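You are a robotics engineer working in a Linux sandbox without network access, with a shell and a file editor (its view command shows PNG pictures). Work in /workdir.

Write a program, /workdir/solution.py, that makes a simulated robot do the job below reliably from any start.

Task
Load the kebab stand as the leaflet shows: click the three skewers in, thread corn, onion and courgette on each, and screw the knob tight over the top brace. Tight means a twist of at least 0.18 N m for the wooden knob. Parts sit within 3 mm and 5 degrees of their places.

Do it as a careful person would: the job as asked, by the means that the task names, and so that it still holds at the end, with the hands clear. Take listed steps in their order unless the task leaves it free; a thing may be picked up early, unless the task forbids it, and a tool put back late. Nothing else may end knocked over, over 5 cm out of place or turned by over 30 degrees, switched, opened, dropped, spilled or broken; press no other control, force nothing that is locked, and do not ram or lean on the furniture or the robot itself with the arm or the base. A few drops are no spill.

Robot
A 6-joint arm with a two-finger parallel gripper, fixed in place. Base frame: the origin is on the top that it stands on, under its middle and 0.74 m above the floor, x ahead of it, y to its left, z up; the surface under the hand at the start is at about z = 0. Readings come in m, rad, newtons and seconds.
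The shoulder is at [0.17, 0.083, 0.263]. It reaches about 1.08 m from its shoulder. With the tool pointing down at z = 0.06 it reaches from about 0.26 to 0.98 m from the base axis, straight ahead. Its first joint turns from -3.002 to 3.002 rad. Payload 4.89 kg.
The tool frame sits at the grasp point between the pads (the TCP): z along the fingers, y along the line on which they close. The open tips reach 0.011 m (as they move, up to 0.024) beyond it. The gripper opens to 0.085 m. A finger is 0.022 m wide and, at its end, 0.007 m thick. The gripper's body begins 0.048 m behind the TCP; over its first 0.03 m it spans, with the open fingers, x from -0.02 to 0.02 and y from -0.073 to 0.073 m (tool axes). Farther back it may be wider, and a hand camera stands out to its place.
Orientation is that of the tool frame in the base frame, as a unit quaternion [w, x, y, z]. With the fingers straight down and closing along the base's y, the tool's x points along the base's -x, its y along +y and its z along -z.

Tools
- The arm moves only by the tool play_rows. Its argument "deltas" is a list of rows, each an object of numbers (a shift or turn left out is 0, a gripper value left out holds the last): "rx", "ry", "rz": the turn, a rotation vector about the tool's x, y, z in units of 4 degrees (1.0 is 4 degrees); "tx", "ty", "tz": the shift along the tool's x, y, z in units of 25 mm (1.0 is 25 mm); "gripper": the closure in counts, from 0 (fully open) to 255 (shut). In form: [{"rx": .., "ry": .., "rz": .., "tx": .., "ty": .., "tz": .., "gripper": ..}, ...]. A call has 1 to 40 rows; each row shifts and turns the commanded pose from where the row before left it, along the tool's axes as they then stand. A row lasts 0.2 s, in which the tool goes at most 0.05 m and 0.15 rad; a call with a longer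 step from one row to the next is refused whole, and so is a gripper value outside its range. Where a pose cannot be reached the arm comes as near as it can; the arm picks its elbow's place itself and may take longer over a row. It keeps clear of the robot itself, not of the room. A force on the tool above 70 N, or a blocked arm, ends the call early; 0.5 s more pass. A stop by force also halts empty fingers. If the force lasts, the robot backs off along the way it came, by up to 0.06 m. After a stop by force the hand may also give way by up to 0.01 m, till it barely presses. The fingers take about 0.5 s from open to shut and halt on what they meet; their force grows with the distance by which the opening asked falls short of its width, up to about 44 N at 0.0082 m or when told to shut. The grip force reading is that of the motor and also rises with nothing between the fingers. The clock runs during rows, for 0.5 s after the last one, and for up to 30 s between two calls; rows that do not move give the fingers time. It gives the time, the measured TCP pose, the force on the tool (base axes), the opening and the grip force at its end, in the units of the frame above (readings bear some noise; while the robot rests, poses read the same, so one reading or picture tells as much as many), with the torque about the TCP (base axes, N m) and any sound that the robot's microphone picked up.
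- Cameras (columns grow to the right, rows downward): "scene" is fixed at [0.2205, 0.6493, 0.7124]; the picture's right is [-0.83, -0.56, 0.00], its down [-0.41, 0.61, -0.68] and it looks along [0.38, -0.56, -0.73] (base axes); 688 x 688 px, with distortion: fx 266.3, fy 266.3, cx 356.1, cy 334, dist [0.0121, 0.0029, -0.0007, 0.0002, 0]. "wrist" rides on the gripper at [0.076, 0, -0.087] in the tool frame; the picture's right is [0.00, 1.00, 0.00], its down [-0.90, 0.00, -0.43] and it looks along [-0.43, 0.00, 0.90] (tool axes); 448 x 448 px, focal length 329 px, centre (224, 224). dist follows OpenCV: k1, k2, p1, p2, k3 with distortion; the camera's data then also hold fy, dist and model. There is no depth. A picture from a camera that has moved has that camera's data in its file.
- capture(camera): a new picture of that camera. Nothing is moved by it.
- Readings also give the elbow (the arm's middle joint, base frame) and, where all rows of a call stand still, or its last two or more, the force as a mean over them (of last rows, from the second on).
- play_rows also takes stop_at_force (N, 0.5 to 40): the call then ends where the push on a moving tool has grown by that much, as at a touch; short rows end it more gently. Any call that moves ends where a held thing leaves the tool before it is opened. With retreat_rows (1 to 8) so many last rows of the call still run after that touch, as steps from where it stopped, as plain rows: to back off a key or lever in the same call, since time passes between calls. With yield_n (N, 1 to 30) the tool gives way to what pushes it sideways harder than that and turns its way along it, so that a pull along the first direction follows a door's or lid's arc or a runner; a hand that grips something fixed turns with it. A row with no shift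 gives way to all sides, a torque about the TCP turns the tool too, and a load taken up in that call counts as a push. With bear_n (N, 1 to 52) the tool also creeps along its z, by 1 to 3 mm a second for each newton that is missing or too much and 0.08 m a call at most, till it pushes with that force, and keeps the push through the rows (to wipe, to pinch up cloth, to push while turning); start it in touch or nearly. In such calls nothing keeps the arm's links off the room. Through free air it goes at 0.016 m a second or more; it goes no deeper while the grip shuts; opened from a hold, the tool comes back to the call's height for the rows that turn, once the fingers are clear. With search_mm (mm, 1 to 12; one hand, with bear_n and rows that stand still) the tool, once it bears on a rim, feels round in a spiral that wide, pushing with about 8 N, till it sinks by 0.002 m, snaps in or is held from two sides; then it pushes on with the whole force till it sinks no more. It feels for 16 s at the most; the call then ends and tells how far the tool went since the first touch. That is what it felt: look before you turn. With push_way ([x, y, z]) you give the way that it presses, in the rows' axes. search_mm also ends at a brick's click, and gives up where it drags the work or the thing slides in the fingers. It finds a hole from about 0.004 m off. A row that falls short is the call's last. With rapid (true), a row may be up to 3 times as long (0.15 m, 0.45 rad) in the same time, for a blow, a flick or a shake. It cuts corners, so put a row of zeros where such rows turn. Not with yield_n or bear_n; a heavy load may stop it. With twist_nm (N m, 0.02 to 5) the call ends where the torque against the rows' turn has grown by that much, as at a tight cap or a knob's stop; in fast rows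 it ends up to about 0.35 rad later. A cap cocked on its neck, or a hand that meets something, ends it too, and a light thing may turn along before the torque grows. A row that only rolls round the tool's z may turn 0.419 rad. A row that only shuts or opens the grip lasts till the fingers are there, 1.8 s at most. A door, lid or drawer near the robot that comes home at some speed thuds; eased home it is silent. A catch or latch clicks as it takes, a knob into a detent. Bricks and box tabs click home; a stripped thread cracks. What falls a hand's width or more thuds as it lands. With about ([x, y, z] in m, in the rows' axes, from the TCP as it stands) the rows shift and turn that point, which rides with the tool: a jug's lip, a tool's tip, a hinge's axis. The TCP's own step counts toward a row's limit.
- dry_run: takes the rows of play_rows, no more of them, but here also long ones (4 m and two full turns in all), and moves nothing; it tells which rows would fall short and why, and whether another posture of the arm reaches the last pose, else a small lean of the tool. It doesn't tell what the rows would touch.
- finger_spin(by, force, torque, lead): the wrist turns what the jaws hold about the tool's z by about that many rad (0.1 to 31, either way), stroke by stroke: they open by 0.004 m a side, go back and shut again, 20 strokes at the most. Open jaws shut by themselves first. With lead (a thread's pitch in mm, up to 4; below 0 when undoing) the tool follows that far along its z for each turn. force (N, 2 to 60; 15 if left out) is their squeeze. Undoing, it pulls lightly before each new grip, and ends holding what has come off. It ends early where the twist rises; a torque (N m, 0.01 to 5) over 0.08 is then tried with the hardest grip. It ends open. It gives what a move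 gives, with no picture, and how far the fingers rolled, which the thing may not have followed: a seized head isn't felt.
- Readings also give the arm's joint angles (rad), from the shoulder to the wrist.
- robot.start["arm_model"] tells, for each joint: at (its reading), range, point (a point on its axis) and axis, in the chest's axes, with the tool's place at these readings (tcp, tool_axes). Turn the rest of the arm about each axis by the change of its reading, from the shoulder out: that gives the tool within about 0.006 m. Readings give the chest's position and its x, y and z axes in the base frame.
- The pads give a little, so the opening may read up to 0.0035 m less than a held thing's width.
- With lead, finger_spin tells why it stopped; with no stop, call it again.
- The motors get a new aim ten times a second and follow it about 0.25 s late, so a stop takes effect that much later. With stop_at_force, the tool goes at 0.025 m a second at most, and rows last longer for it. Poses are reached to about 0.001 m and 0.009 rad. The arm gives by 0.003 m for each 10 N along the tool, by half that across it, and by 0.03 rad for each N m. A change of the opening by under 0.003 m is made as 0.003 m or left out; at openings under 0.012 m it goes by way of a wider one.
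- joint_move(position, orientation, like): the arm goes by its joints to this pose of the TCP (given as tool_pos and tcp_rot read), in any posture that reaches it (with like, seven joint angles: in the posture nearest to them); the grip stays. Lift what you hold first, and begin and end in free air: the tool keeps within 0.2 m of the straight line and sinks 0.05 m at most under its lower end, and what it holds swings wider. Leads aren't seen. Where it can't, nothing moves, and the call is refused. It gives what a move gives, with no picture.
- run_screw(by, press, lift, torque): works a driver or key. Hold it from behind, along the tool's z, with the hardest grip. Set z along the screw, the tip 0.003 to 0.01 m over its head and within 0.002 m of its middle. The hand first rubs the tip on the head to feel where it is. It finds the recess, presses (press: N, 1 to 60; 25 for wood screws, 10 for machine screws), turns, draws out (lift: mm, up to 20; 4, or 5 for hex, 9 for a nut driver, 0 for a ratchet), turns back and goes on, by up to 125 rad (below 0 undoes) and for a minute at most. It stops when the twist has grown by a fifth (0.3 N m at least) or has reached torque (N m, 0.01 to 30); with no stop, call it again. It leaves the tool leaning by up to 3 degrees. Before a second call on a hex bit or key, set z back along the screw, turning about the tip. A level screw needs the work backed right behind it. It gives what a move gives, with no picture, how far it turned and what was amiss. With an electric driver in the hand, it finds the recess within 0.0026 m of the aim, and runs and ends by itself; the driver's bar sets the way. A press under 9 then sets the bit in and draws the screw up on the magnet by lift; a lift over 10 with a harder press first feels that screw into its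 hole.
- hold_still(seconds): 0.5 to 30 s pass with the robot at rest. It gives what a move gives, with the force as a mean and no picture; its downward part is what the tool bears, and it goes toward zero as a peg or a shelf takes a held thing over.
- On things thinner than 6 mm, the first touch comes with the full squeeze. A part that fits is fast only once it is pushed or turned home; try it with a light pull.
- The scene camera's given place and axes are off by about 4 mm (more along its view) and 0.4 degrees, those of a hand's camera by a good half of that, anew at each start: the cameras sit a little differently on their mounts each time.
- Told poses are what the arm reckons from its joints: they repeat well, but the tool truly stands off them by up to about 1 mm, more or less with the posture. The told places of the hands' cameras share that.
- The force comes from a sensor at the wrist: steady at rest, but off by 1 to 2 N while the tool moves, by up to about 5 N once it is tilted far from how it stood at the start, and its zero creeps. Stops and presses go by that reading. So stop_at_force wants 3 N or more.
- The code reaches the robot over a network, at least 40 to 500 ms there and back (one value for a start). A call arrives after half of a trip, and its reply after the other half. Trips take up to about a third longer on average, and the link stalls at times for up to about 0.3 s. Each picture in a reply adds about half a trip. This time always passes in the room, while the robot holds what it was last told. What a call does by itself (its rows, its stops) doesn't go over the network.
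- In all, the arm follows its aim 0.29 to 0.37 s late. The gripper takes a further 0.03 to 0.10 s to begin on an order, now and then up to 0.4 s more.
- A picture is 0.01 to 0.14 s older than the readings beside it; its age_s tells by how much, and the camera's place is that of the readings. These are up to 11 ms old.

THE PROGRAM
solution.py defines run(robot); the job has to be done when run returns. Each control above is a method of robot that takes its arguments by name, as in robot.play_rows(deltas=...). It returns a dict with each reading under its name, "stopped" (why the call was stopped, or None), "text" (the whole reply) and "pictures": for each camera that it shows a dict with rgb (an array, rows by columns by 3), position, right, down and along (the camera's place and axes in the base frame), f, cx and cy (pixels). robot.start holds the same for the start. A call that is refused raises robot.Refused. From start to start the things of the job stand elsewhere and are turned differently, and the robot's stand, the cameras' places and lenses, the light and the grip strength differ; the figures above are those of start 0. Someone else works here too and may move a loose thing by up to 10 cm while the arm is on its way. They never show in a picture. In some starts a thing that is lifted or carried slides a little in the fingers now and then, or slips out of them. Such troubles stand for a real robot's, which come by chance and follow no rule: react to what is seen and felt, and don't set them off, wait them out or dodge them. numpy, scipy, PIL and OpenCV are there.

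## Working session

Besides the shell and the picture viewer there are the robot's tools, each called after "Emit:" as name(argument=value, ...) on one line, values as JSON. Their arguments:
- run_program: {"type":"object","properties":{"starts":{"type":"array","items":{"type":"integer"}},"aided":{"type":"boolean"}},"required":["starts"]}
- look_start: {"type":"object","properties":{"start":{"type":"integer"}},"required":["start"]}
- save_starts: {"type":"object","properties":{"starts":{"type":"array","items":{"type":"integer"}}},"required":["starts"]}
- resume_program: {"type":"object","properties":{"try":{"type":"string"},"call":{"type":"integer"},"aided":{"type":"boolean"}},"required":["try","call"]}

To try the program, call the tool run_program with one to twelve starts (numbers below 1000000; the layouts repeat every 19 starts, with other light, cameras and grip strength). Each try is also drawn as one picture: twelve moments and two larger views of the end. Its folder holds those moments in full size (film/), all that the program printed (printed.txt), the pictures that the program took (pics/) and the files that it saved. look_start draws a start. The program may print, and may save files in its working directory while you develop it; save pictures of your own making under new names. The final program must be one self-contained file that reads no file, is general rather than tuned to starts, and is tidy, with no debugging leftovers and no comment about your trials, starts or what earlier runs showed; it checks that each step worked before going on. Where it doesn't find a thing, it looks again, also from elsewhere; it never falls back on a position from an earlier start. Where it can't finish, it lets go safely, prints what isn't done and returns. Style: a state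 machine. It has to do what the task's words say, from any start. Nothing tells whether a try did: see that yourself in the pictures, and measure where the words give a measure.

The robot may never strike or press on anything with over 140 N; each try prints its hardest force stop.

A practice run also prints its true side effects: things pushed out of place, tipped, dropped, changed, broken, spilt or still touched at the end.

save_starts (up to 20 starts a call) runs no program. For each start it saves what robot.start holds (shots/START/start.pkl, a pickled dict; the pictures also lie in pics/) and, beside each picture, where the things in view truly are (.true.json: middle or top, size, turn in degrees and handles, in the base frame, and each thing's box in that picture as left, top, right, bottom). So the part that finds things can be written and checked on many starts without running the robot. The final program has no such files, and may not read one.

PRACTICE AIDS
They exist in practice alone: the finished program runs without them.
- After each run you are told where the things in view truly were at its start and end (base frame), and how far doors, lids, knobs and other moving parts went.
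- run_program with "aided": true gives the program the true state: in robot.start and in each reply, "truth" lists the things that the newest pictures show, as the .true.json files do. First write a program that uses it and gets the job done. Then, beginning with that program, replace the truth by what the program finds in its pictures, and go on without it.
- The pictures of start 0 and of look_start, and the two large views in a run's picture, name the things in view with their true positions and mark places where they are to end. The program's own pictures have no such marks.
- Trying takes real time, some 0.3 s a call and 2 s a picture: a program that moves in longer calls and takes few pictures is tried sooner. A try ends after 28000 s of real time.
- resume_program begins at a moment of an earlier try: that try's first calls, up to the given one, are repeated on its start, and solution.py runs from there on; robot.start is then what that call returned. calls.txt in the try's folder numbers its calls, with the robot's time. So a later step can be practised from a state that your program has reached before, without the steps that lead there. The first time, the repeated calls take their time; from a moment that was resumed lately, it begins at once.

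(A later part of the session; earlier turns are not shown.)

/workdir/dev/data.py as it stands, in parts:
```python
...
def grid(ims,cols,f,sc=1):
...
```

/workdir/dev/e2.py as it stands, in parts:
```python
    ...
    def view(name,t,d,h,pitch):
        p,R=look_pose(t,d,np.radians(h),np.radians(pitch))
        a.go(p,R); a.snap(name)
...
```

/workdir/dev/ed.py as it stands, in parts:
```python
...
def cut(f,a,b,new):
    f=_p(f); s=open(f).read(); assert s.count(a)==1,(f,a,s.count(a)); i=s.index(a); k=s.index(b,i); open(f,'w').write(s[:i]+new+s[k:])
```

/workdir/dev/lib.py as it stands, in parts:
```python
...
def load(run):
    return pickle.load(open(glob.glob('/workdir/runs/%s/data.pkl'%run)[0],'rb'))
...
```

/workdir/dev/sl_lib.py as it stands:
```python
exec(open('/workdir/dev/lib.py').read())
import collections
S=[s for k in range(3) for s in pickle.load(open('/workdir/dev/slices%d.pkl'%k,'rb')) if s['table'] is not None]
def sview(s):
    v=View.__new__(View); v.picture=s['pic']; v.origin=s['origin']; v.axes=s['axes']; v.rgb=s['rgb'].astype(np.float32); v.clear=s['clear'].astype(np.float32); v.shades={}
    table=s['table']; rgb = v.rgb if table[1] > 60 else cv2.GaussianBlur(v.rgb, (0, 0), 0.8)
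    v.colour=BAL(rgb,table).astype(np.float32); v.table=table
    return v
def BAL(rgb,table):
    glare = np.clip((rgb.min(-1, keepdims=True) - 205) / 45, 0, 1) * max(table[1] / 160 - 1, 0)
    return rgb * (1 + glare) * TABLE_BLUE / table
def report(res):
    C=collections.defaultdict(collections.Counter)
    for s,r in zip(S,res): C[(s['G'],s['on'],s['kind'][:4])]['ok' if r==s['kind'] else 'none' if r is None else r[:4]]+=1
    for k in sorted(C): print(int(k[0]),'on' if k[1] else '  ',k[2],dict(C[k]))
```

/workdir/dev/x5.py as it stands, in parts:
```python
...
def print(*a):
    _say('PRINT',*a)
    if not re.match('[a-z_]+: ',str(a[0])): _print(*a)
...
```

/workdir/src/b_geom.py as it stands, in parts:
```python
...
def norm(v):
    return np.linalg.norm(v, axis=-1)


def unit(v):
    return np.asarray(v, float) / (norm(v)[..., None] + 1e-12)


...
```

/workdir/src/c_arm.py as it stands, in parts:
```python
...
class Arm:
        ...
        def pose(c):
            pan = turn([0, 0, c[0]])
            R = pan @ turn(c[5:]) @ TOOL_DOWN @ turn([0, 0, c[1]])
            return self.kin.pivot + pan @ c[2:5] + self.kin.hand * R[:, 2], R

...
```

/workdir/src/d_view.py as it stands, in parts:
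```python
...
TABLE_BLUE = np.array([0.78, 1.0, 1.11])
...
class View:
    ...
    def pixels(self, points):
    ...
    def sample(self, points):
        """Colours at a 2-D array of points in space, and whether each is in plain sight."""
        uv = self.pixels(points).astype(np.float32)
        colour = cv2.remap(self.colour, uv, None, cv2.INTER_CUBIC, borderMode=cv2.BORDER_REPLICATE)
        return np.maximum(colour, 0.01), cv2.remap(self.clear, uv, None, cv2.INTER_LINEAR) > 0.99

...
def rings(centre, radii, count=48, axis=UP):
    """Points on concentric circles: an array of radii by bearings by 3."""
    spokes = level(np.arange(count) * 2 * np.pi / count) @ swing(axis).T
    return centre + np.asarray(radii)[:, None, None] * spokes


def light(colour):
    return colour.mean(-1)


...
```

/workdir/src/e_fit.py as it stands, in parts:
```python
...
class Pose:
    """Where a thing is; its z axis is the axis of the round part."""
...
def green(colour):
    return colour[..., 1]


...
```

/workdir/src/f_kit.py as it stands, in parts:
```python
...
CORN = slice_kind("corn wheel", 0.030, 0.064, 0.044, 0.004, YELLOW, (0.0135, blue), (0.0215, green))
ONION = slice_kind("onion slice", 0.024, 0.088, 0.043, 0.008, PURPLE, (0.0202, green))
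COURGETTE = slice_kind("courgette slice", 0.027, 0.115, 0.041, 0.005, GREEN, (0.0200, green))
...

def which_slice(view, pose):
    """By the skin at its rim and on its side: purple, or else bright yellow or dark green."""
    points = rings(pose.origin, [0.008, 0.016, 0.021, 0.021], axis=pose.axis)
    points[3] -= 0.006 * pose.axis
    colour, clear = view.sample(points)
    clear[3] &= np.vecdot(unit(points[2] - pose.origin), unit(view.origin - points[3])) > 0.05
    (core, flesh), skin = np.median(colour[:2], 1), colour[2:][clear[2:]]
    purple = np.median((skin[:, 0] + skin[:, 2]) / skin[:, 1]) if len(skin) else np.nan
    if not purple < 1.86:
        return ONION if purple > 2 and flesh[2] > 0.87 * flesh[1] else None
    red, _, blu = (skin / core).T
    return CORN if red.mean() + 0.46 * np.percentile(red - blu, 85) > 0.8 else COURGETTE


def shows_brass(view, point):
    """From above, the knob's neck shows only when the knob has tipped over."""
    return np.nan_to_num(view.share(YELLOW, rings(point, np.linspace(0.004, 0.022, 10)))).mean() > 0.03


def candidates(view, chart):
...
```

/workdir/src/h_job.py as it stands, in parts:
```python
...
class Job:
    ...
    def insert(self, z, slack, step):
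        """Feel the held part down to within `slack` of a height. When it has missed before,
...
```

View /workdir/dev/v.png

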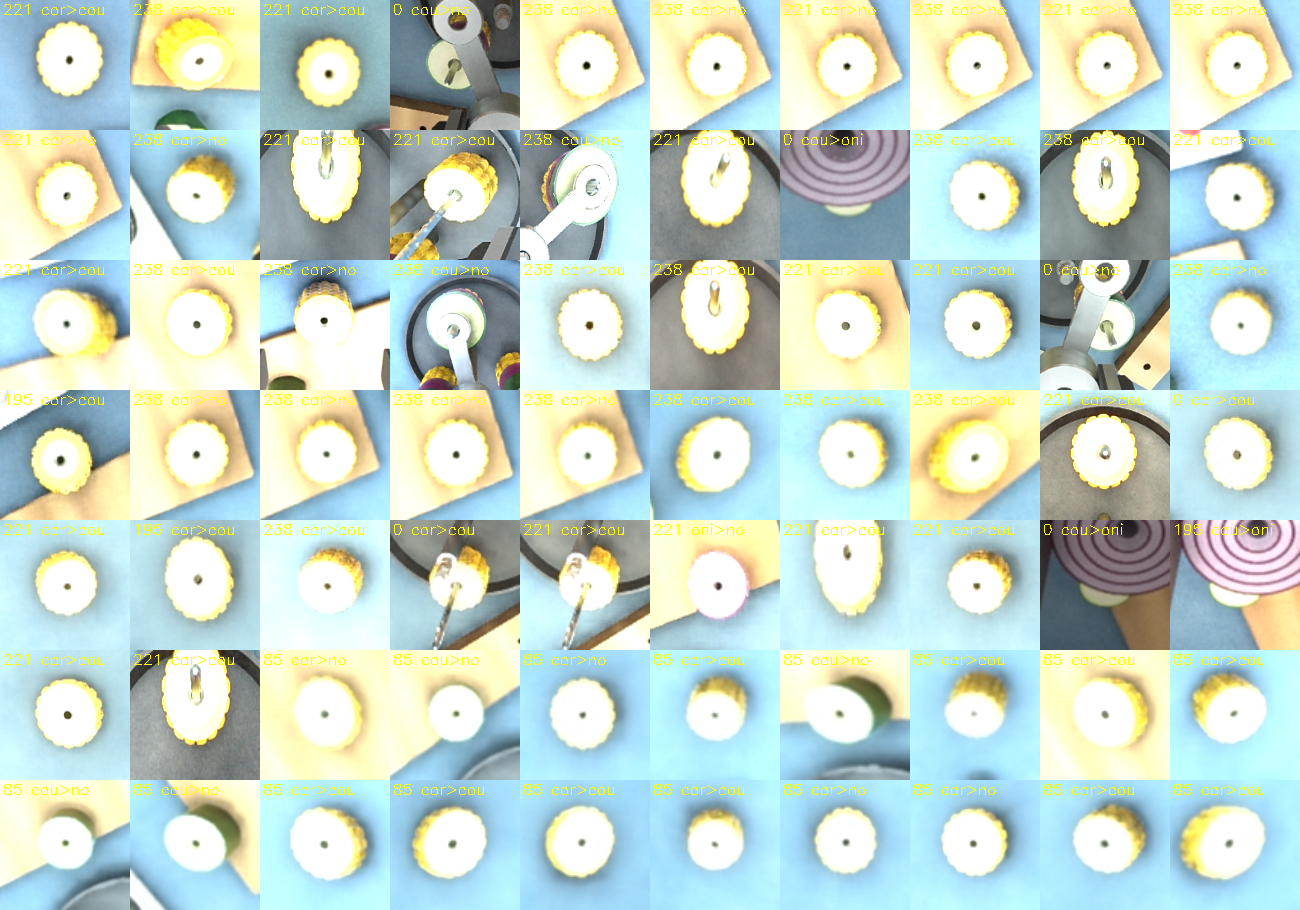

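```bash
cd /workdir && cat > dev/t5.py <<'EOF'
exec(open('/workdir/dev/sl_lib.py').read())
def skin(view,pose):
    centre=pose.origin
    points = rings(centre, np.r_[0.008, np.arange(0.019, 0.0231, 0.001), 0.027], axis=pose.axis)
    wall = rings(centre - 0.006 * pose.axis, [0.021], axis=pose.axis)
    facing = np.vecdot(unit(points[-1] - centre), unit(view.origin - wall[0])) > 0.05
    points[-2, facing] = wall[0, facing]
    colour, clear = view.sample(points)
    raw=cv2.remap(view.rgb,view.pixels(points).astype(np.float32),None,cv2.INTER_LINEAR)
    colour=(raw+1)*TABLE_BLUE/view.table
    face=np.median(colour[0],0)
    ground=np.median(colour[-1,~facing],0)
    c=colour[1:-1]/face-1; g=ground/face-1
    t=np.clip(c@g/(g@g+1e-6),0,1)
    off=c-t[...,None]*g
    best=np.argmax(norm(off)*clear[1:-1],0); k=np.arange(48)
    sel=clear[1:-1][best,k]
    o=off[best,k][sel]; cc=c[best,k][sel]+1
    w=norm(o)**2
    return np.r_[(o*w[:,None]).sum(0)/w.sum(),(cc*w[:,None]).sum(0)/w.sum(),face]
X=np.array([skin(sview(s),Pose(*s['pose'])) for s in S]); np.save('/workdir/dev/X.npy',X)
col={'corn wheel':(200,160,0),'onion slice':(160,0,160),'courgette slice':(0,140,0)}
def plot(x,y,lim):
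    im=np.full((600,600,3),255,np.uint8)
    for s,a,b in zip(S,x,y):
        if np.isfinite(a+b): cv2.circle(im,(int((a-lim[0])/(lim[1]-lim[0])*600),int(600-(b-lim[2])/(lim[3]-lim[2])*600)),3 if s['G']==85 else 1,col[s['kind']],1)
    return im
o=X[:,:3]/norm(X[:,:3])[:,None]; c=X[:,3:6]*X[:,6:]
grid([plot(o[:,0]-o[:,1],o[:,2]-o[:,1],(-1,1,-1,1)),plot(np.log(c[:,0]/c[:,1]),np.log(c[:,2]/c[:,1]),(-1,1,-1.5,1))],2,'/workdir/dev/v.png')
EOF
python3 dev/t5.py
```

```text
(no output)
```

View /workdir/dev/v.png

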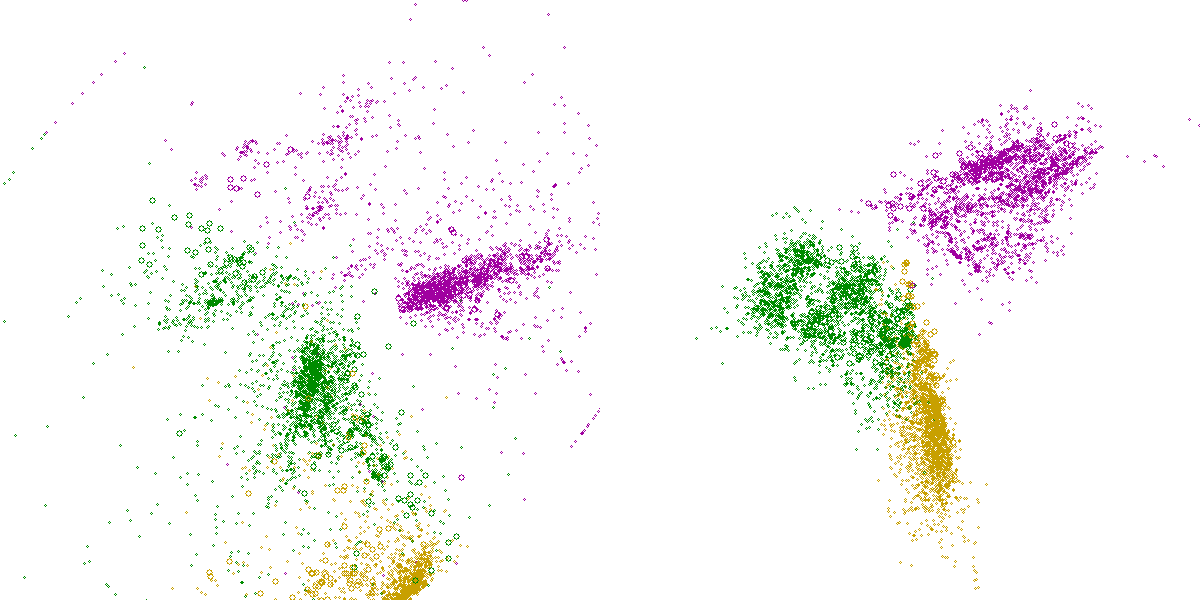

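```bash
cd /workdir && cat > dev/t6.py <<'EOF'
exec(open('/workdir/dev/sl_lib.py').read())
import warnings; warnings.simplefilter('ignore')
def feats(view,pose):
    R=[0.008,0.016,0.0195,0.021,0.0225,0.021,0.026]
    points = rings(pose.origin, R, 72, axis=pose.axis); points[5]-=0.006*pose.axis
    colour, clear = view.sample(points)
    facing=np.vecdot(unit(points[3] - pose.origin), unit(view.origin - points[5])) > 0.05
    clear[5]&=facing
    core=np.median(colour[0],0); F={}
    bands={'flesh':[1],'in':[2],'rim':[3],'out':[4],'skin':[3,5],'skin2':[3,4,5],'skin3':[2,3,4,5],'skin4':[2,3,5],'outs':[4,5],'bg':[6]}
    for b,ii in bands.items():
        c=colour[ii][clear[ii]]
        if not len(c): c=colour[ii].reshape(-1,3)
        for nm,x in (('n',c/core),('a',c/c.mean(-1,keepdims=True))):
            r,g,bl=x.T
            for ch,val in dict(r=r,g=g,b=bl,rb=r-bl,gb=g-bl,rg=r-g,p=r+bl-2*g,y=r+g-2*bl).items():
                for q,z in zip((5,15,50,85,95),np.percentile(val,(5,15,50,85,95))): F['%s.%s.%s.%d'%(b,nm,ch,q)]=z
                F['%s.%s.%s.m'%(b,nm,ch)]=val.mean()
    F['core.rg']=core[0]/core[1]; F['core.bg']=core[2]/core[1]
    return F
FF=[feats(sview(s),Pose(*s['pose'])) for s in S]
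pickle.dump((list(FF[0]),np.array([list(f.values()) for f in FF])),open('/workdir/dev/F.pkl','wb'))
EOF
time python3 dev/t6.py
cat > dev/t7.py <<'EOF'
exec(open('/workdir/dev/sl_lib.py').read())
names,X=pickle.load(open('/workdir/dev/F.pkl','rb'))
kind=np.array([s['kind'][:4] for s in S]); W=np.array([4. if s['G']==85 else 1 for s in S])
def fit(cols,y,m):
    A=np.c_[X[m][:,cols],np.ones(m.sum())]; sd=np.r_[A[:,:-1].std(0),1]; mu=np.r_[A[:,:-1].mean(0),0]; Z=(A-mu)/sd; w=np.zeros(Z.shape[1]); ww=W[m]; yy=y[m]
    for _ in range(14):
        p=1/(1+np.exp(-np.clip(Z@w,-30,30))); H=Z.T@(Z*(ww*p*(1-p))[:,None])+0.3*np.eye(len(w))
        w-=np.linalg.solve(H,Z.T@(ww*(p-yy))+0.3*w)
    z=Z@w; loss=(ww*np.minimum(np.logaddexp(0,-z*(2*yy-1)),4)).sum()+0.15*w@w
    return loss,((z>0)!=yy).sum(),np.r_[w[:-1]/sd[:-1],w[-1]-(w[:-1]*mu[:-1]/sd[:-1]).sum()]
for title,y,m in (('onion',kind=='onio',kind!=''),('corn',kind=='corn',kind!='onio')):
    cols=[]
    for step in range(3):
        r=sorted((fit(cols+[k],y,m)[:2]+(k,) for k in range(X.shape[1]) if k not in cols))
        print(title,[(names[k],round(l),int(e)) for l,e,k in r[:5]]); cols.append(r[0][2]); print('   ',fit(cols,y,m)[2])
EOF
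time python3 dev/t7.py
```

```text
onion [('skin2.a.p.m', 60, 3), ('skin2.a.g.m', 60, 3), ('skin.a.p.m', 72, 5), ('skin.a.g.m', 72, 5), ('skin3.a.g.m', 84, 5)]
    [29.5688 -0.5395]
onion [('skin3.n.p.15', 31, 1), ('skin.n.p.m', 33, 1), ('skin3.n.p.5', 35, 1), ('skin.n.p.50', 35, 3), ('skin.n.p.15', 35, 2)]
    [16.2572 41.5962  3.8126]
onion [('skin3.a.rg.95', 22, 1), ('skin4.a.rg.95', 22, 1), ('skin.a.rg.95', 22, 1), ('skin.a.rg.85', 22, 0), ('skin2.a.rg.95', 22, 1)]
    [ 9.5428 45.9184 13.4451  2.379 ]
corn [('skin4.n.r.15', 256, 54), ('skin.n.rg.50', 267, 61), ('skin.n.r.15', 287, 72), ('skin4.n.rg.m', 296, 67), ('skin.n.rg.m', 297, 64)]
    [ 45.1101 -26.3836]
corn [('outs.n.gb.95', 69, 9), ('outs.n.gb.85', 73, 15), ('skin.n.y.95', 74, 11), ('skin2.n.gb.95', 75, 10), ('outs.n.y.95', 76, 12)]
    [ 33.1263  37.5309 -28.9007]
corn [('rim.a.rg.m', 48, 6), ('bg.a.gb.50', 50, 8), ('skin.a.rg.m', 51, 7), ('skin4.a.rg.15', 51, 7), ('bg.n.r.m', 51, 5)]
    [ 21.7792  35.5256  31.1862 -20.3993]
real	1m5.731s
user	1m4.721s
sys	0m1.050s

real	0m40.854s
user	0m28.381s
sys	0m12.633s
```

```bash
cd /workdir && cat > dev/t9.py <<'EOF'
exec(open('/workdir/dev/t7.py').read().split("for title")[0])
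for band in ('skin','skin2','skin3'):
  idx=[k for k,n in enumerate(names) if n.split('.')[0]==band and n.split('.')[2] in('r','b','rb','gb','rg','p','y')]
  for title,y,m in (('onion',kind=='onio',kind!=''),('corn',kind=='corn',kind!='onio')):
    one=sorted(fit([k],y,m)[:2]+(k,) for k in idx)
    two=sorted({fit(sorted([a,k]),y,m)[:2]+(tuple(sorted([a,k])),) for _,_,a in one[:10] for k in idx if k!=a})
    for l,e,c in two[:3]: print(title,[names[k] for k in c],round(l),e,fit(list(c),y,m)[2].round(1))
    if title=='corn':
        three=sorted(fit(list(c)+[k],y,m)[:2]+(c+(k,),) for _,_,c in two[:3] for k in idx if k not in c)
        for l,e,c in three[:2]: print(title,[names[k] for k in c],round(l),e,fit(list(c),y,m)[2].round(1))
EOF
time python3 dev/t9.py
```

```text
onion ['skin.n.p.5', 'skin.a.p.85'] 32 1 [34.9 12.   1.6]
onion ['skin.n.p.5', 'skin.a.p.95'] 32 2 [34.4 11.6  1. ]
onion ['skin.n.p.15', 'skin.a.p.85'] 33 1 [37.3 11.3  1.2]
corn ['skin.n.r.15', 'skin.n.y.95'] 64 8 [ 33.4  14.1 -25.3]
corn ['skin.n.r.15', 'skin.n.rb.95'] 65 9 [ 34.2  24.5 -25.2]
corn ['skin.n.r.15', 'skin.n.rb.85'] 67 16 [ 33.1  29.1 -24.6]
corn ['skin.n.r.15', 'skin.n.y.95', 'skin.a.p.15'] 47 4 [ 20.1  20.9  14.3 -15.7]
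corn ['skin.n.r.15', 'skin.n.rb.95', 'skin.a.rg.50'] 48 8 [ 23.4  23.8  24.9 -18.1]
onion ['skin2.n.p.5', 'skin2.a.p.85'] 34 2 [34.4 16.4  1.6]
onion ['skin2.n.p.m', 'skin2.a.p.m'] 36 2 [25.  22.4  0.1]
onion ['skin2.n.p.15', 'skin2.a.p.m'] 37 3 [32.5 19.9  2.9]
corn ['skin2.n.gb.95', 'skin2.a.p.15'] 72 8 [68.9 26.  -6.3]
corn ['skin2.n.gb.95', 'skin2.a.p.5'] 86 8 [69.7 23.5 -5.8]
corn ['skin2.n.gb.85', 'skin2.a.p.m'] 89 11 [70.4 32.5 -6.6]
corn ['skin2.n.gb.95', 'skin2.a.p.15', 'skin2.n.gb.85'] 57 4 [50.2 27.4 27.9 -7.1]
corn ['skin2.n.gb.95', 'skin2.a.p.15', 'skin2.n.r.50'] 58 4 [ 59.6  20.2  13.  -14.5]
onion ['skin3.n.p.15', 'skin3.a.p.95'] 28 1 [50.9 11.8  2.1]
onion ['skin3.n.p.15', 'skin3.a.rg.85'] 29 2 [63.1 19.8  3.5]
onion ['skin3.n.p.15', 'skin3.a.rg.95'] 30 2 [62.6 18.4  2.7]
corn ['skin3.n.gb.95', 'skin3.a.p.15'] 75 8 [70.8 27.6 -6.8]
corn ['skin3.n.y.95', 'skin3.a.p.15'] 91 19 [32.1 27.  -5.9]
corn ['skin3.n.gb.95', 'skin3.a.p.5'] 93 11 [71.8 23.6 -6.3]
corn ['skin3.n.gb.95', 'skin3.a.p.15', 'skin3.n.r.50'] 59 5 [ 61.1  21.1  12.5 -15.6]
corn ['skin3.n.gb.95', 'skin3.a.p.15', 'skin3.n.rg.15'] 61 11 [63.  26.8 44.1 -3. ]
real	0m42.489s
user	0m29.459s
sys	0m13.204s
```

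```bash
cd /workdir && cat > dev/t9.py <<'EOF'
exec(open('/workdir/dev/t7.py').read().split("for title")[0])
def tryit(t,*nn):
    y,m=(kind=='onio',kind!='') if t=='o' else (kind=='corn',kind!='onio')
    c=[names.index(n) for n in nn]; l,e,w=fit(c,y,m); print(t,nn,round(l),e,w.round(2))
    z=X[m][:,c]@w[:-1]+w[-1]; print('     pos',np.sort(z[y[m]])[:10].round(1),' neg',np.sort(z[~y[m]])[::-1][:10].round(1))
tryit('o','skin.n.p.m'); tryit('o','skin.n.p.15');tryit('o','skin.n.p.50'); tryit('o','skin.n.p.m','skin.a.p.m'); tryit('o','skin.n.p.15','skin.n.p.85');tryit('o','skin.n.p.15','skin.a.p.m');tryit('o','skin.n.p.15','skin.a.p.85')
tryit('c','skin.n.r.15','skin.n.y.95');tryit('c','skin.n.r.15','skin.n.y.95','skin.n.p.15');tryit('c','skin.n.r.15','skin.n.y.95','skin.a.p.15');tryit('c','skin.n.r.15','skin.n.y.95','skin.a.p.m')
EOF
time python3 dev/t9.py
```

```text
o ('skin.n.p.m',) 176 38 [55.72 -1.33]
     pos [-2.7 -0.2  0.3  0.4  0.7  0.8  1.1  1.1  1.2  1.2]  neg [6.4 6.4 4.4 4.2 4.  3.9 3.5 3.2 3.1 3.1]
o ('skin.n.p.15',) 124 33 [60.02  4.71]
     pos [-8.8 -7.5 -5.1 -5.1 -4.7 -3.1 -2.7 -1.8 -1.7 -1.5]  neg [3.4 1.6 1.3 1.2 1.2 1.1 1.  0.7 0.4 0.3]
o ('skin.n.p.50',) 148 35 [59.92 -1.42]
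     pos [-1.6 -0.6 -0.5 -0.3  0.   0.   0.1  0.2  0.2  0.5]  neg [4.4 3.7 3.4 3.2 3.  2.9 2.8 2.6 2.5 2.5]
o ('skin.n.p.m', 'skin.a.p.m') 35 1 [30.8  15.99 -0.15]
     pos [-1.6  1.6  2.1  2.2  2.7  2.9  3.1  3.2  3.3  3.5]  neg [-0.2 -0.5 -0.6 -0.7 -0.7 -1.  -1.6 -1.6 -1.7 -1.7]
o ('skin.n.p.15', 'skin.n.p.85') 72 14 [52.08 12.98  2.36]
     pos [-2.5 -2.  -1.1  0.1  0.7  0.9  1.   1.1  1.5  1.5]  neg [2.9 2.1 2.1 1.5 1.2 0.8 0.6 0.5 0.4 0.4]
o ('skin.n.p.15', 'skin.a.p.m') 38 4 [38.05 11.94  2.56]
     pos [-1.8 -1.2  1.7  2.   2.1  2.3  2.5  2.6  2.8  2.8]  neg [ 0.3  0.1 -0.5 -0.8 -0.8 -1.2 -1.3 -1.5 -1.8 -2. ]
o ('skin.n.p.15', 'skin.a.p.85') 33 1 [37.34 11.27  1.15]
     pos [-1.9  1.1  1.8  2.5  2.6  2.6  2.9  2.9  3.   3.1]  neg [-0.6 -0.7 -1.5 -1.6 -1.6 -1.8 -1.8 -1.9 -2.  -2.1]
c ('skin.n.r.15', 'skin.n.y.95') 64 8 [ 33.39  14.11 -25.34]
     pos [-6.6 -3.5  0.3  0.4  0.9  1.1  1.2  1.4  1.5  1.5]  neg [ 9.   6.4  2.1  2.1  0.1  0.1 -0.2 -0.3 -0.6 -0.6]
c ('skin.n.r.15', 'skin.n.y.95', 'skin.n.p.15') 56 7 [ 31.65  18.61  23.82 -21.49]
     pos [-6.4 -3.1  1.   1.3  1.4  1.5  1.8  1.9  1.9  1.9]  neg [ 2.   1.9  0.4  0.2  0.1 -0.  -0.  -0.2 -0.3 -0.3]
c ('skin.n.r.15', 'skin.n.y.95', 'skin.a.p.15') 47 4 [ 20.13  20.94  14.25 -15.7 ]
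     pos [-1.4  0.4  1.3  1.6  1.7  1.9  1.9  1.9  2.1  2.2]  neg [ 8.   4.7  0.5 -0.3 -0.3 -0.4 -0.6 -0.7 -0.7 -0.8]
c ('skin.n.r.15', 'skin.n.y.95', 'skin.a.p.m') 50 6 [ 22.52  16.91  11.46 -17.63]
     pos [-3.3 -0.2  1.   1.2  1.4  1.5  1.7  1.7  1.8  1.8]  neg [11.6  8.4  3.1  1.5 -0.4 -0.5 -0.5 -0.8 -0.9 -1.1]
real	0m1.049s
user	0m0.929s
sys	0m0.308s
```

```bash
cd /workdir && cat > /tmp/e.py <<'EOF'
import sys; sys.path.insert(0,'/workdir/dev')
from ed import *
cut('f_kit','def which_slice','def shows_brass','''def which_slice(view, pose):
    """By the skin at its rim and on its side: purple, or else bright yellow or dark green.
    Glare may leave only a little of its colour, so that is also judged against the pale core."""
    points = rings(pose.origin, [0.008, 0.021, 0.021], 72, pose.axis)
    points[2] -= 0.006 * pose.axis
    colour, clear = view.sample(points)
    clear[2] &= np.vecdot(unit(points[1] - pose.origin), unit(view.origin - points[2])) > 0.05
    skin = colour[1:][clear[1:]]
    if not len(skin):
        return None
    tint = skin / np.median(colour[0], 0)
    purple = skin @ [1, -2, 1] / light(skin)
    if np.mean(purple + 2 * tint @ [1, -2, 1]) > 0:
        return ONION
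    yellow = np.percentile(tint @ [1, 1, -2], 95) + np.percentile(tint[:, 0], 15)
    return CORN if yellow + 0.7 * np.percentile(purple, 15) > 0.78 else COURGETTE


''')
EOF
python3 /tmp/e.py; cat dev/ed.py; sed -n 126,148p src/f_kit.py
cat > dev/t4.py <<'EOF'
exec(open('/workdir/dev/sl_lib.py').read())
report([getattr(which_slice(sview(s),Pose(*s['pose'])),'name',None) for s in S])
EOF
python3 dev/t4.py; grep -h "^END" runs/0[2-4]*/log.txt | sort -u | cut -c1-120 | awk '{$1="";$2="";print}' | sort -u | head -60
```

```text
def _p(f): return f if '/' in f else '/workdir/src/%s.py'%f
def sub(f,a,b):
    f=_p(f); s=open(f).read(); assert s.count(a)==1,(f,a,s.count(a)); open(f,'w').write(s.replace(a,b))
def cut(f,a,b,new):
    f=_p(f); s=open(f).read(); assert s.count(a)==1,(f,a,s.count(a)); i=s.index(a); k=s.index(b,i); open(f,'w').write(s[:i]+new+s[k:])


def which_slice(view, pose):
    """By the skin at its rim and on its side: purple, or else bright yellow or dark green.
    Glare may leave only a little of its colour, so that is also judged against the pale core."""
    points = rings(pose.origin, [0.008, 0.021, 0.021], 72, pose.axis)
    points[2] -= 0.006 * pose.axis
    colour, clear = view.sample(points)
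    clear[2] &= np.vecdot(unit(points[1] - pose.origin), unit(view.origin - points[2])) > 0.05
    skin = colour[1:][clear[1:]]
    if not len(skin):
        return None
    tint = skin / np.median(colour[0], 0)
    purple = skin @ [1, -2, 1] / light(skin)
    if np.mean(purple + 2 * tint @ [1, -2, 1]) > 0:
        return ONION
    yellow = np.percentile(tint @ [1, 1, -2], 95) + np.percentile(tint[:, 0], 15)
    return CORN if yellow + 0.7 * np.percentile(purple, 15) > 0.78 else COURGETTE


def shows_brass(view, point):
    """From above, the knob's neck shows only when the knob has tipped over."""
    return np.nan_to_num(view.share(YELLOW, rings(point, np.linspace(0.004, 0.022, 10)))).mean() > 0.03
0    corn {'ok': 795}
0    cour {'ok': 957, 'corn': 1}
0    onio {'ok': 893}
0 on corn {'ok': 314}
0 on cour {'ok': 415, 'corn': 1}
0 on onio {'ok': 314}
85    corn {'ok': 77}
85    cour {'ok': 106}
85    onio {'ok': 83, 'cour': 1}
195    corn {'ok': 248, 'cour': 1}
195    cour {'ok': 312, 'corn': 1}
195    onio {'ok': 282}
195 on corn {'ok': 101}
195 on cour {'ok': 131}
195 on onio {'ok': 96}
221    corn {'ok': 278}
221    cour {'ok': 333}
221    onio {'ok': 315}
221 on corn {'ok': 119}
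221 on cour {'ok': 150}
221 on onio {'ok': 105}
238    corn {'ok': 245}
238    cour {'ok': 298}
238    onio {'ok': 287}
238 on corn {'ok': 83}
238 on cour {'ok': 128}
238 on onio {'ok': 106}
  mount [ 0. -0.002 -0.0064 0.0017 -0.0015 -0.0005] [0.0013 0. 0. ]
  mount [ 0. 0.0018 -0.0002 -0.0027 -0.0033 -0.0011] [-0.0015 0.0008 0. ]
  mount [ 0.0001 -0.0004 -0.0032 -0.0028 0.002 0.0005] [-0.0007 0.0013 0. ]
  mount [ 0.0001 -0.0013 -0.007 -0.0024 0.0013 -0.0002] [ 0. -0.001 0. ]
  mount [ 0.0002 0.0004 0.0037 -0.002 0.0003 0.0004] [0.0012 0.0006 0. ]
  mount [ 0.0002 0.0011 -0.0018 -0.0022 -0.0041 -0.0009] [-0.0009 0.0009 0. ]
  mount [ 0.0002 0.0032 0.0048 0.001 0.0011 -0.0002] [ 0.0007 -0.0013 0. ]
  mount [ 0.0004 -0.0016 -0.0044 0. 0.0023 0.0007] [-0.0005 -0.0014 0. ]
  mount [ 0.0005 -0. 0.0028 -0.0031 0.0011 0.0002] [-0.0011 0.0001 0. ]
  mount [ 0.0005 -0.0001 0.002 0.0015 0.0006 0.0002] [ 0.0002 -0.0018 0. ]
  mount [ 0.0007 -0.001 -0.0043 0.0016 0.0016 0.0008] [-0.0006 -0.0014 0. ]
  mount [ 0.0008 -0.0019 -0.002 0.0019 -0.0038 -0.0008] [ 0.0012 -0.0003 0. ]
  mount [ 0.0008 -0.0022 0.0012 0.0012 -0.0063 -0.002 ] [0.0014 0.0004 0. ]
  mount [ 0.0008 0.0007 -0.0042 -0.0038 -0.0014 -0.0002] [0.0014 0.0005 0. ]
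  mount [ 0.001 0.0004 -0.0055 0.0006 -0.0008 0. ] [-0.0012 -0.0004 0. ]
  mount [ 0.001 0.0007 0.0023 -0.0004 0.0015 0.0002] [-0. -0.0015 0. ]
  mount [ 0.0011 -0.0006 -0.0015 -0.0029 -0.0008 -0.0003] [0.0009 0.001 0. ]
  mount [ 0.0011 -0.0006 -0.0026 -0.0031 -0.0012 -0.0003] [-0.0002 -0.0013 0. ]
  mount [ 0.0011 0.0028 -0.0008 -0. -0.0003 -0.0003] [ 0.0003 -0.0016 0. ]
  mount [ 0.0012 0.0006 -0.0055 0.0014 -0.001 -0.0001] [-0.0011 -0.0003 0. ]
  mount [ 0.0012 0.0009 -0.0055 0.0023 -0.0014 -0.0001] [-0.0012 -0.0004 0. ]
  mount [ 0.0012 0.0016 -0.0051 -0.0016 -0.0009 -0.0003] [-0.0002 -0.0016 0. ]
  mount [ 0.0013 0.0005 0.0023 -0.001 0.0004 0.0003] [-0.0002 -0.0015 0. ]
  mount [ 0.0017 0.0008 -0.0015 0.001 -0.0008 0. ] [-0.0005 -0.001 0. ]
  mount [ 0.0018 0.0001 -0. -0.0011 0.0052 0.0017] [-0.0004 0.0015 0. ]
  mount [ 0.0018 0.0003 -0.0029 0.0024 -0.0014 -0.0008] [-0.0013 -0.0002 0. ]
  mount [ 0.0019 -0.0014 -0.0006 -0.0029 -0.0017 -0.0004] [-0. -0.0014 0. ]
  mount [ 0.0021 -0.0001 -0.0026 0.0019 -0.0035 -0.0006] [0.0006 0.0015 0. ]
  mount [ 0.0021 -0.0008 -0.0053 0.0009 -0.0019 -0.0005] [-0.0002 0.0011 0. ]
  mount [ 0.0021 -0.0015 -0.0026 0.0052 -0.0004 -0.0003] [-0.0006 -0.0014 0. ]
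  mount [ 0.0023 -0.0014 0.0015 0.0021 -0.0045 -0.0015] [ 0.0017 -0.0008 0. ]
  mount [ 0.0024 0.0003 0.0012 -0.0017 -0.0039 -0.0012] [-0.0009 0.0006 0. ]
  mount [ 0.0025 -0.0017 -0.0027 0.0048 -0.0011 -0.0009] [-0.0005 -0.0014 0. ]
  mount [-0.0001 0.0015 0.0008 0.0049 -0.0027 -0.0011] [-0.0005 -0.0012 0. ]
  mount [-0.0003 -0.0004 0. 0.0003 -0.0024 -0.0005] [-0.0014 0.0004 0. ]
  mount [-0.0004 0.0005 -0.0005 -0.0004 0.0032 0.0009] [-0.0011 0.0002 0. ]
  mount [-0.0004 0.0011 -0.0013 -0.0001 0. -0.0001] [0.0014 0.0009 0. ]
  mount [-0.0005 0.0004 0.0005 0.0011 -0. -0.0002] [0. 0.0015 0. ]
  mount [-0.0005 0.0017 -0.0012 0.002 0.0004 0. ] [0.0014 0.0008 0. ]
  mount [-0.0006 0.0001 -0.0015 0.0017 -0.0011 -0.0004] [-0.001 0.0007 0. ]
  mount [-0.0007 0.0011 0.0007 -0.0007 -0.0002 -0.0004] [-0.0004 -0.0017 0. ]
  mount [-0.0009 -0.0001 0.0015 -0.0015 0.0039 0.0008] [0.0007 0.0006 0. ]
  mount [-0.0009 -0.0021 -0.0025 -0.0031 0.0001 -0.0003] [-0.0011 0.0001 0. ]
  mount [-0.0009 0.0002 -0.0044 0.0011 -0.0007 0.0001] [-0.001 -0.0003 0. ]
  mount [-0.001 0.0002 0.0039 0.0001 -0.0001 -0.0001] [ 0.0001 -0.0014 0. ]
  mount [-0.0011 -0.0006 -0.0014 0.0001 0.0022 0.0006] [-0.0009 0.0012 0. ]
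  mount [-0.0011 -0.0016 -0.0024 -0.0045 0.0042 0.0013] [0.0011 0.0002 0. ]
  mount [-0.0011 0.0004 0.0001 -0.0014 0.0008 0.0001] [-0.0011 -0.0012 0. ]
  mount [-0.0011 0.0005 0.0008 0.003 0.0014 0.0002] [0.0008 0.0011 0. ]
  mount [-0.0012 0.001 -0.0026 0.0031 -0.0007 -0.0003] [ 0.0013 -0.0011 0. ]
  mount [-0.0012 0.0018 0.0018 0.002 0.0022 0.0005] [-0.0001 -0.0015 0. ]
  mount [-0.0015 0.0009 -0.0014 0.0003 0.0028 0.0005] [0.0003 0.0015 0. ]
  mount [-0.0015 0.0022 0.0035 0.0026 0.0023 0.0005] [-0.0011 -0.0012 0. ]
  mount [-0.0019 -0.0007 0.0013 0.0008 0.0018 0.0001] [ 0.0008 -0.0009 0. ]
  mount [-0.0019 0.0005 0.0017 -0.0019 0. -0. ] [0.0004 0.0016 0. ]
  mount [-0.0019 0.0009 -0.0014 -0.0071 -0.0021 -0.0003] [ 0.0005 -0.0009 0. ]
  mount [-0.002 -0.0007 -0.0004 0.0005 0.0021 0.0008] [ 0.0016 -0.0005 0. ]
  mount [-0.0021 -0.0008 0.0013 0.0008 0.0025 0.0004] [ 0.0007 -0.0009 0. ]
  mount [-0.0022 -0.0011 0. -0.0005 -0.0016 -0.0007] [-0.0013 0.0007 0. ]
  mount [-0.0024 -0.0014 -0.0005 -0.0024 -0.0018 -0.0008] [0.0002 0.0012 0. ]
```

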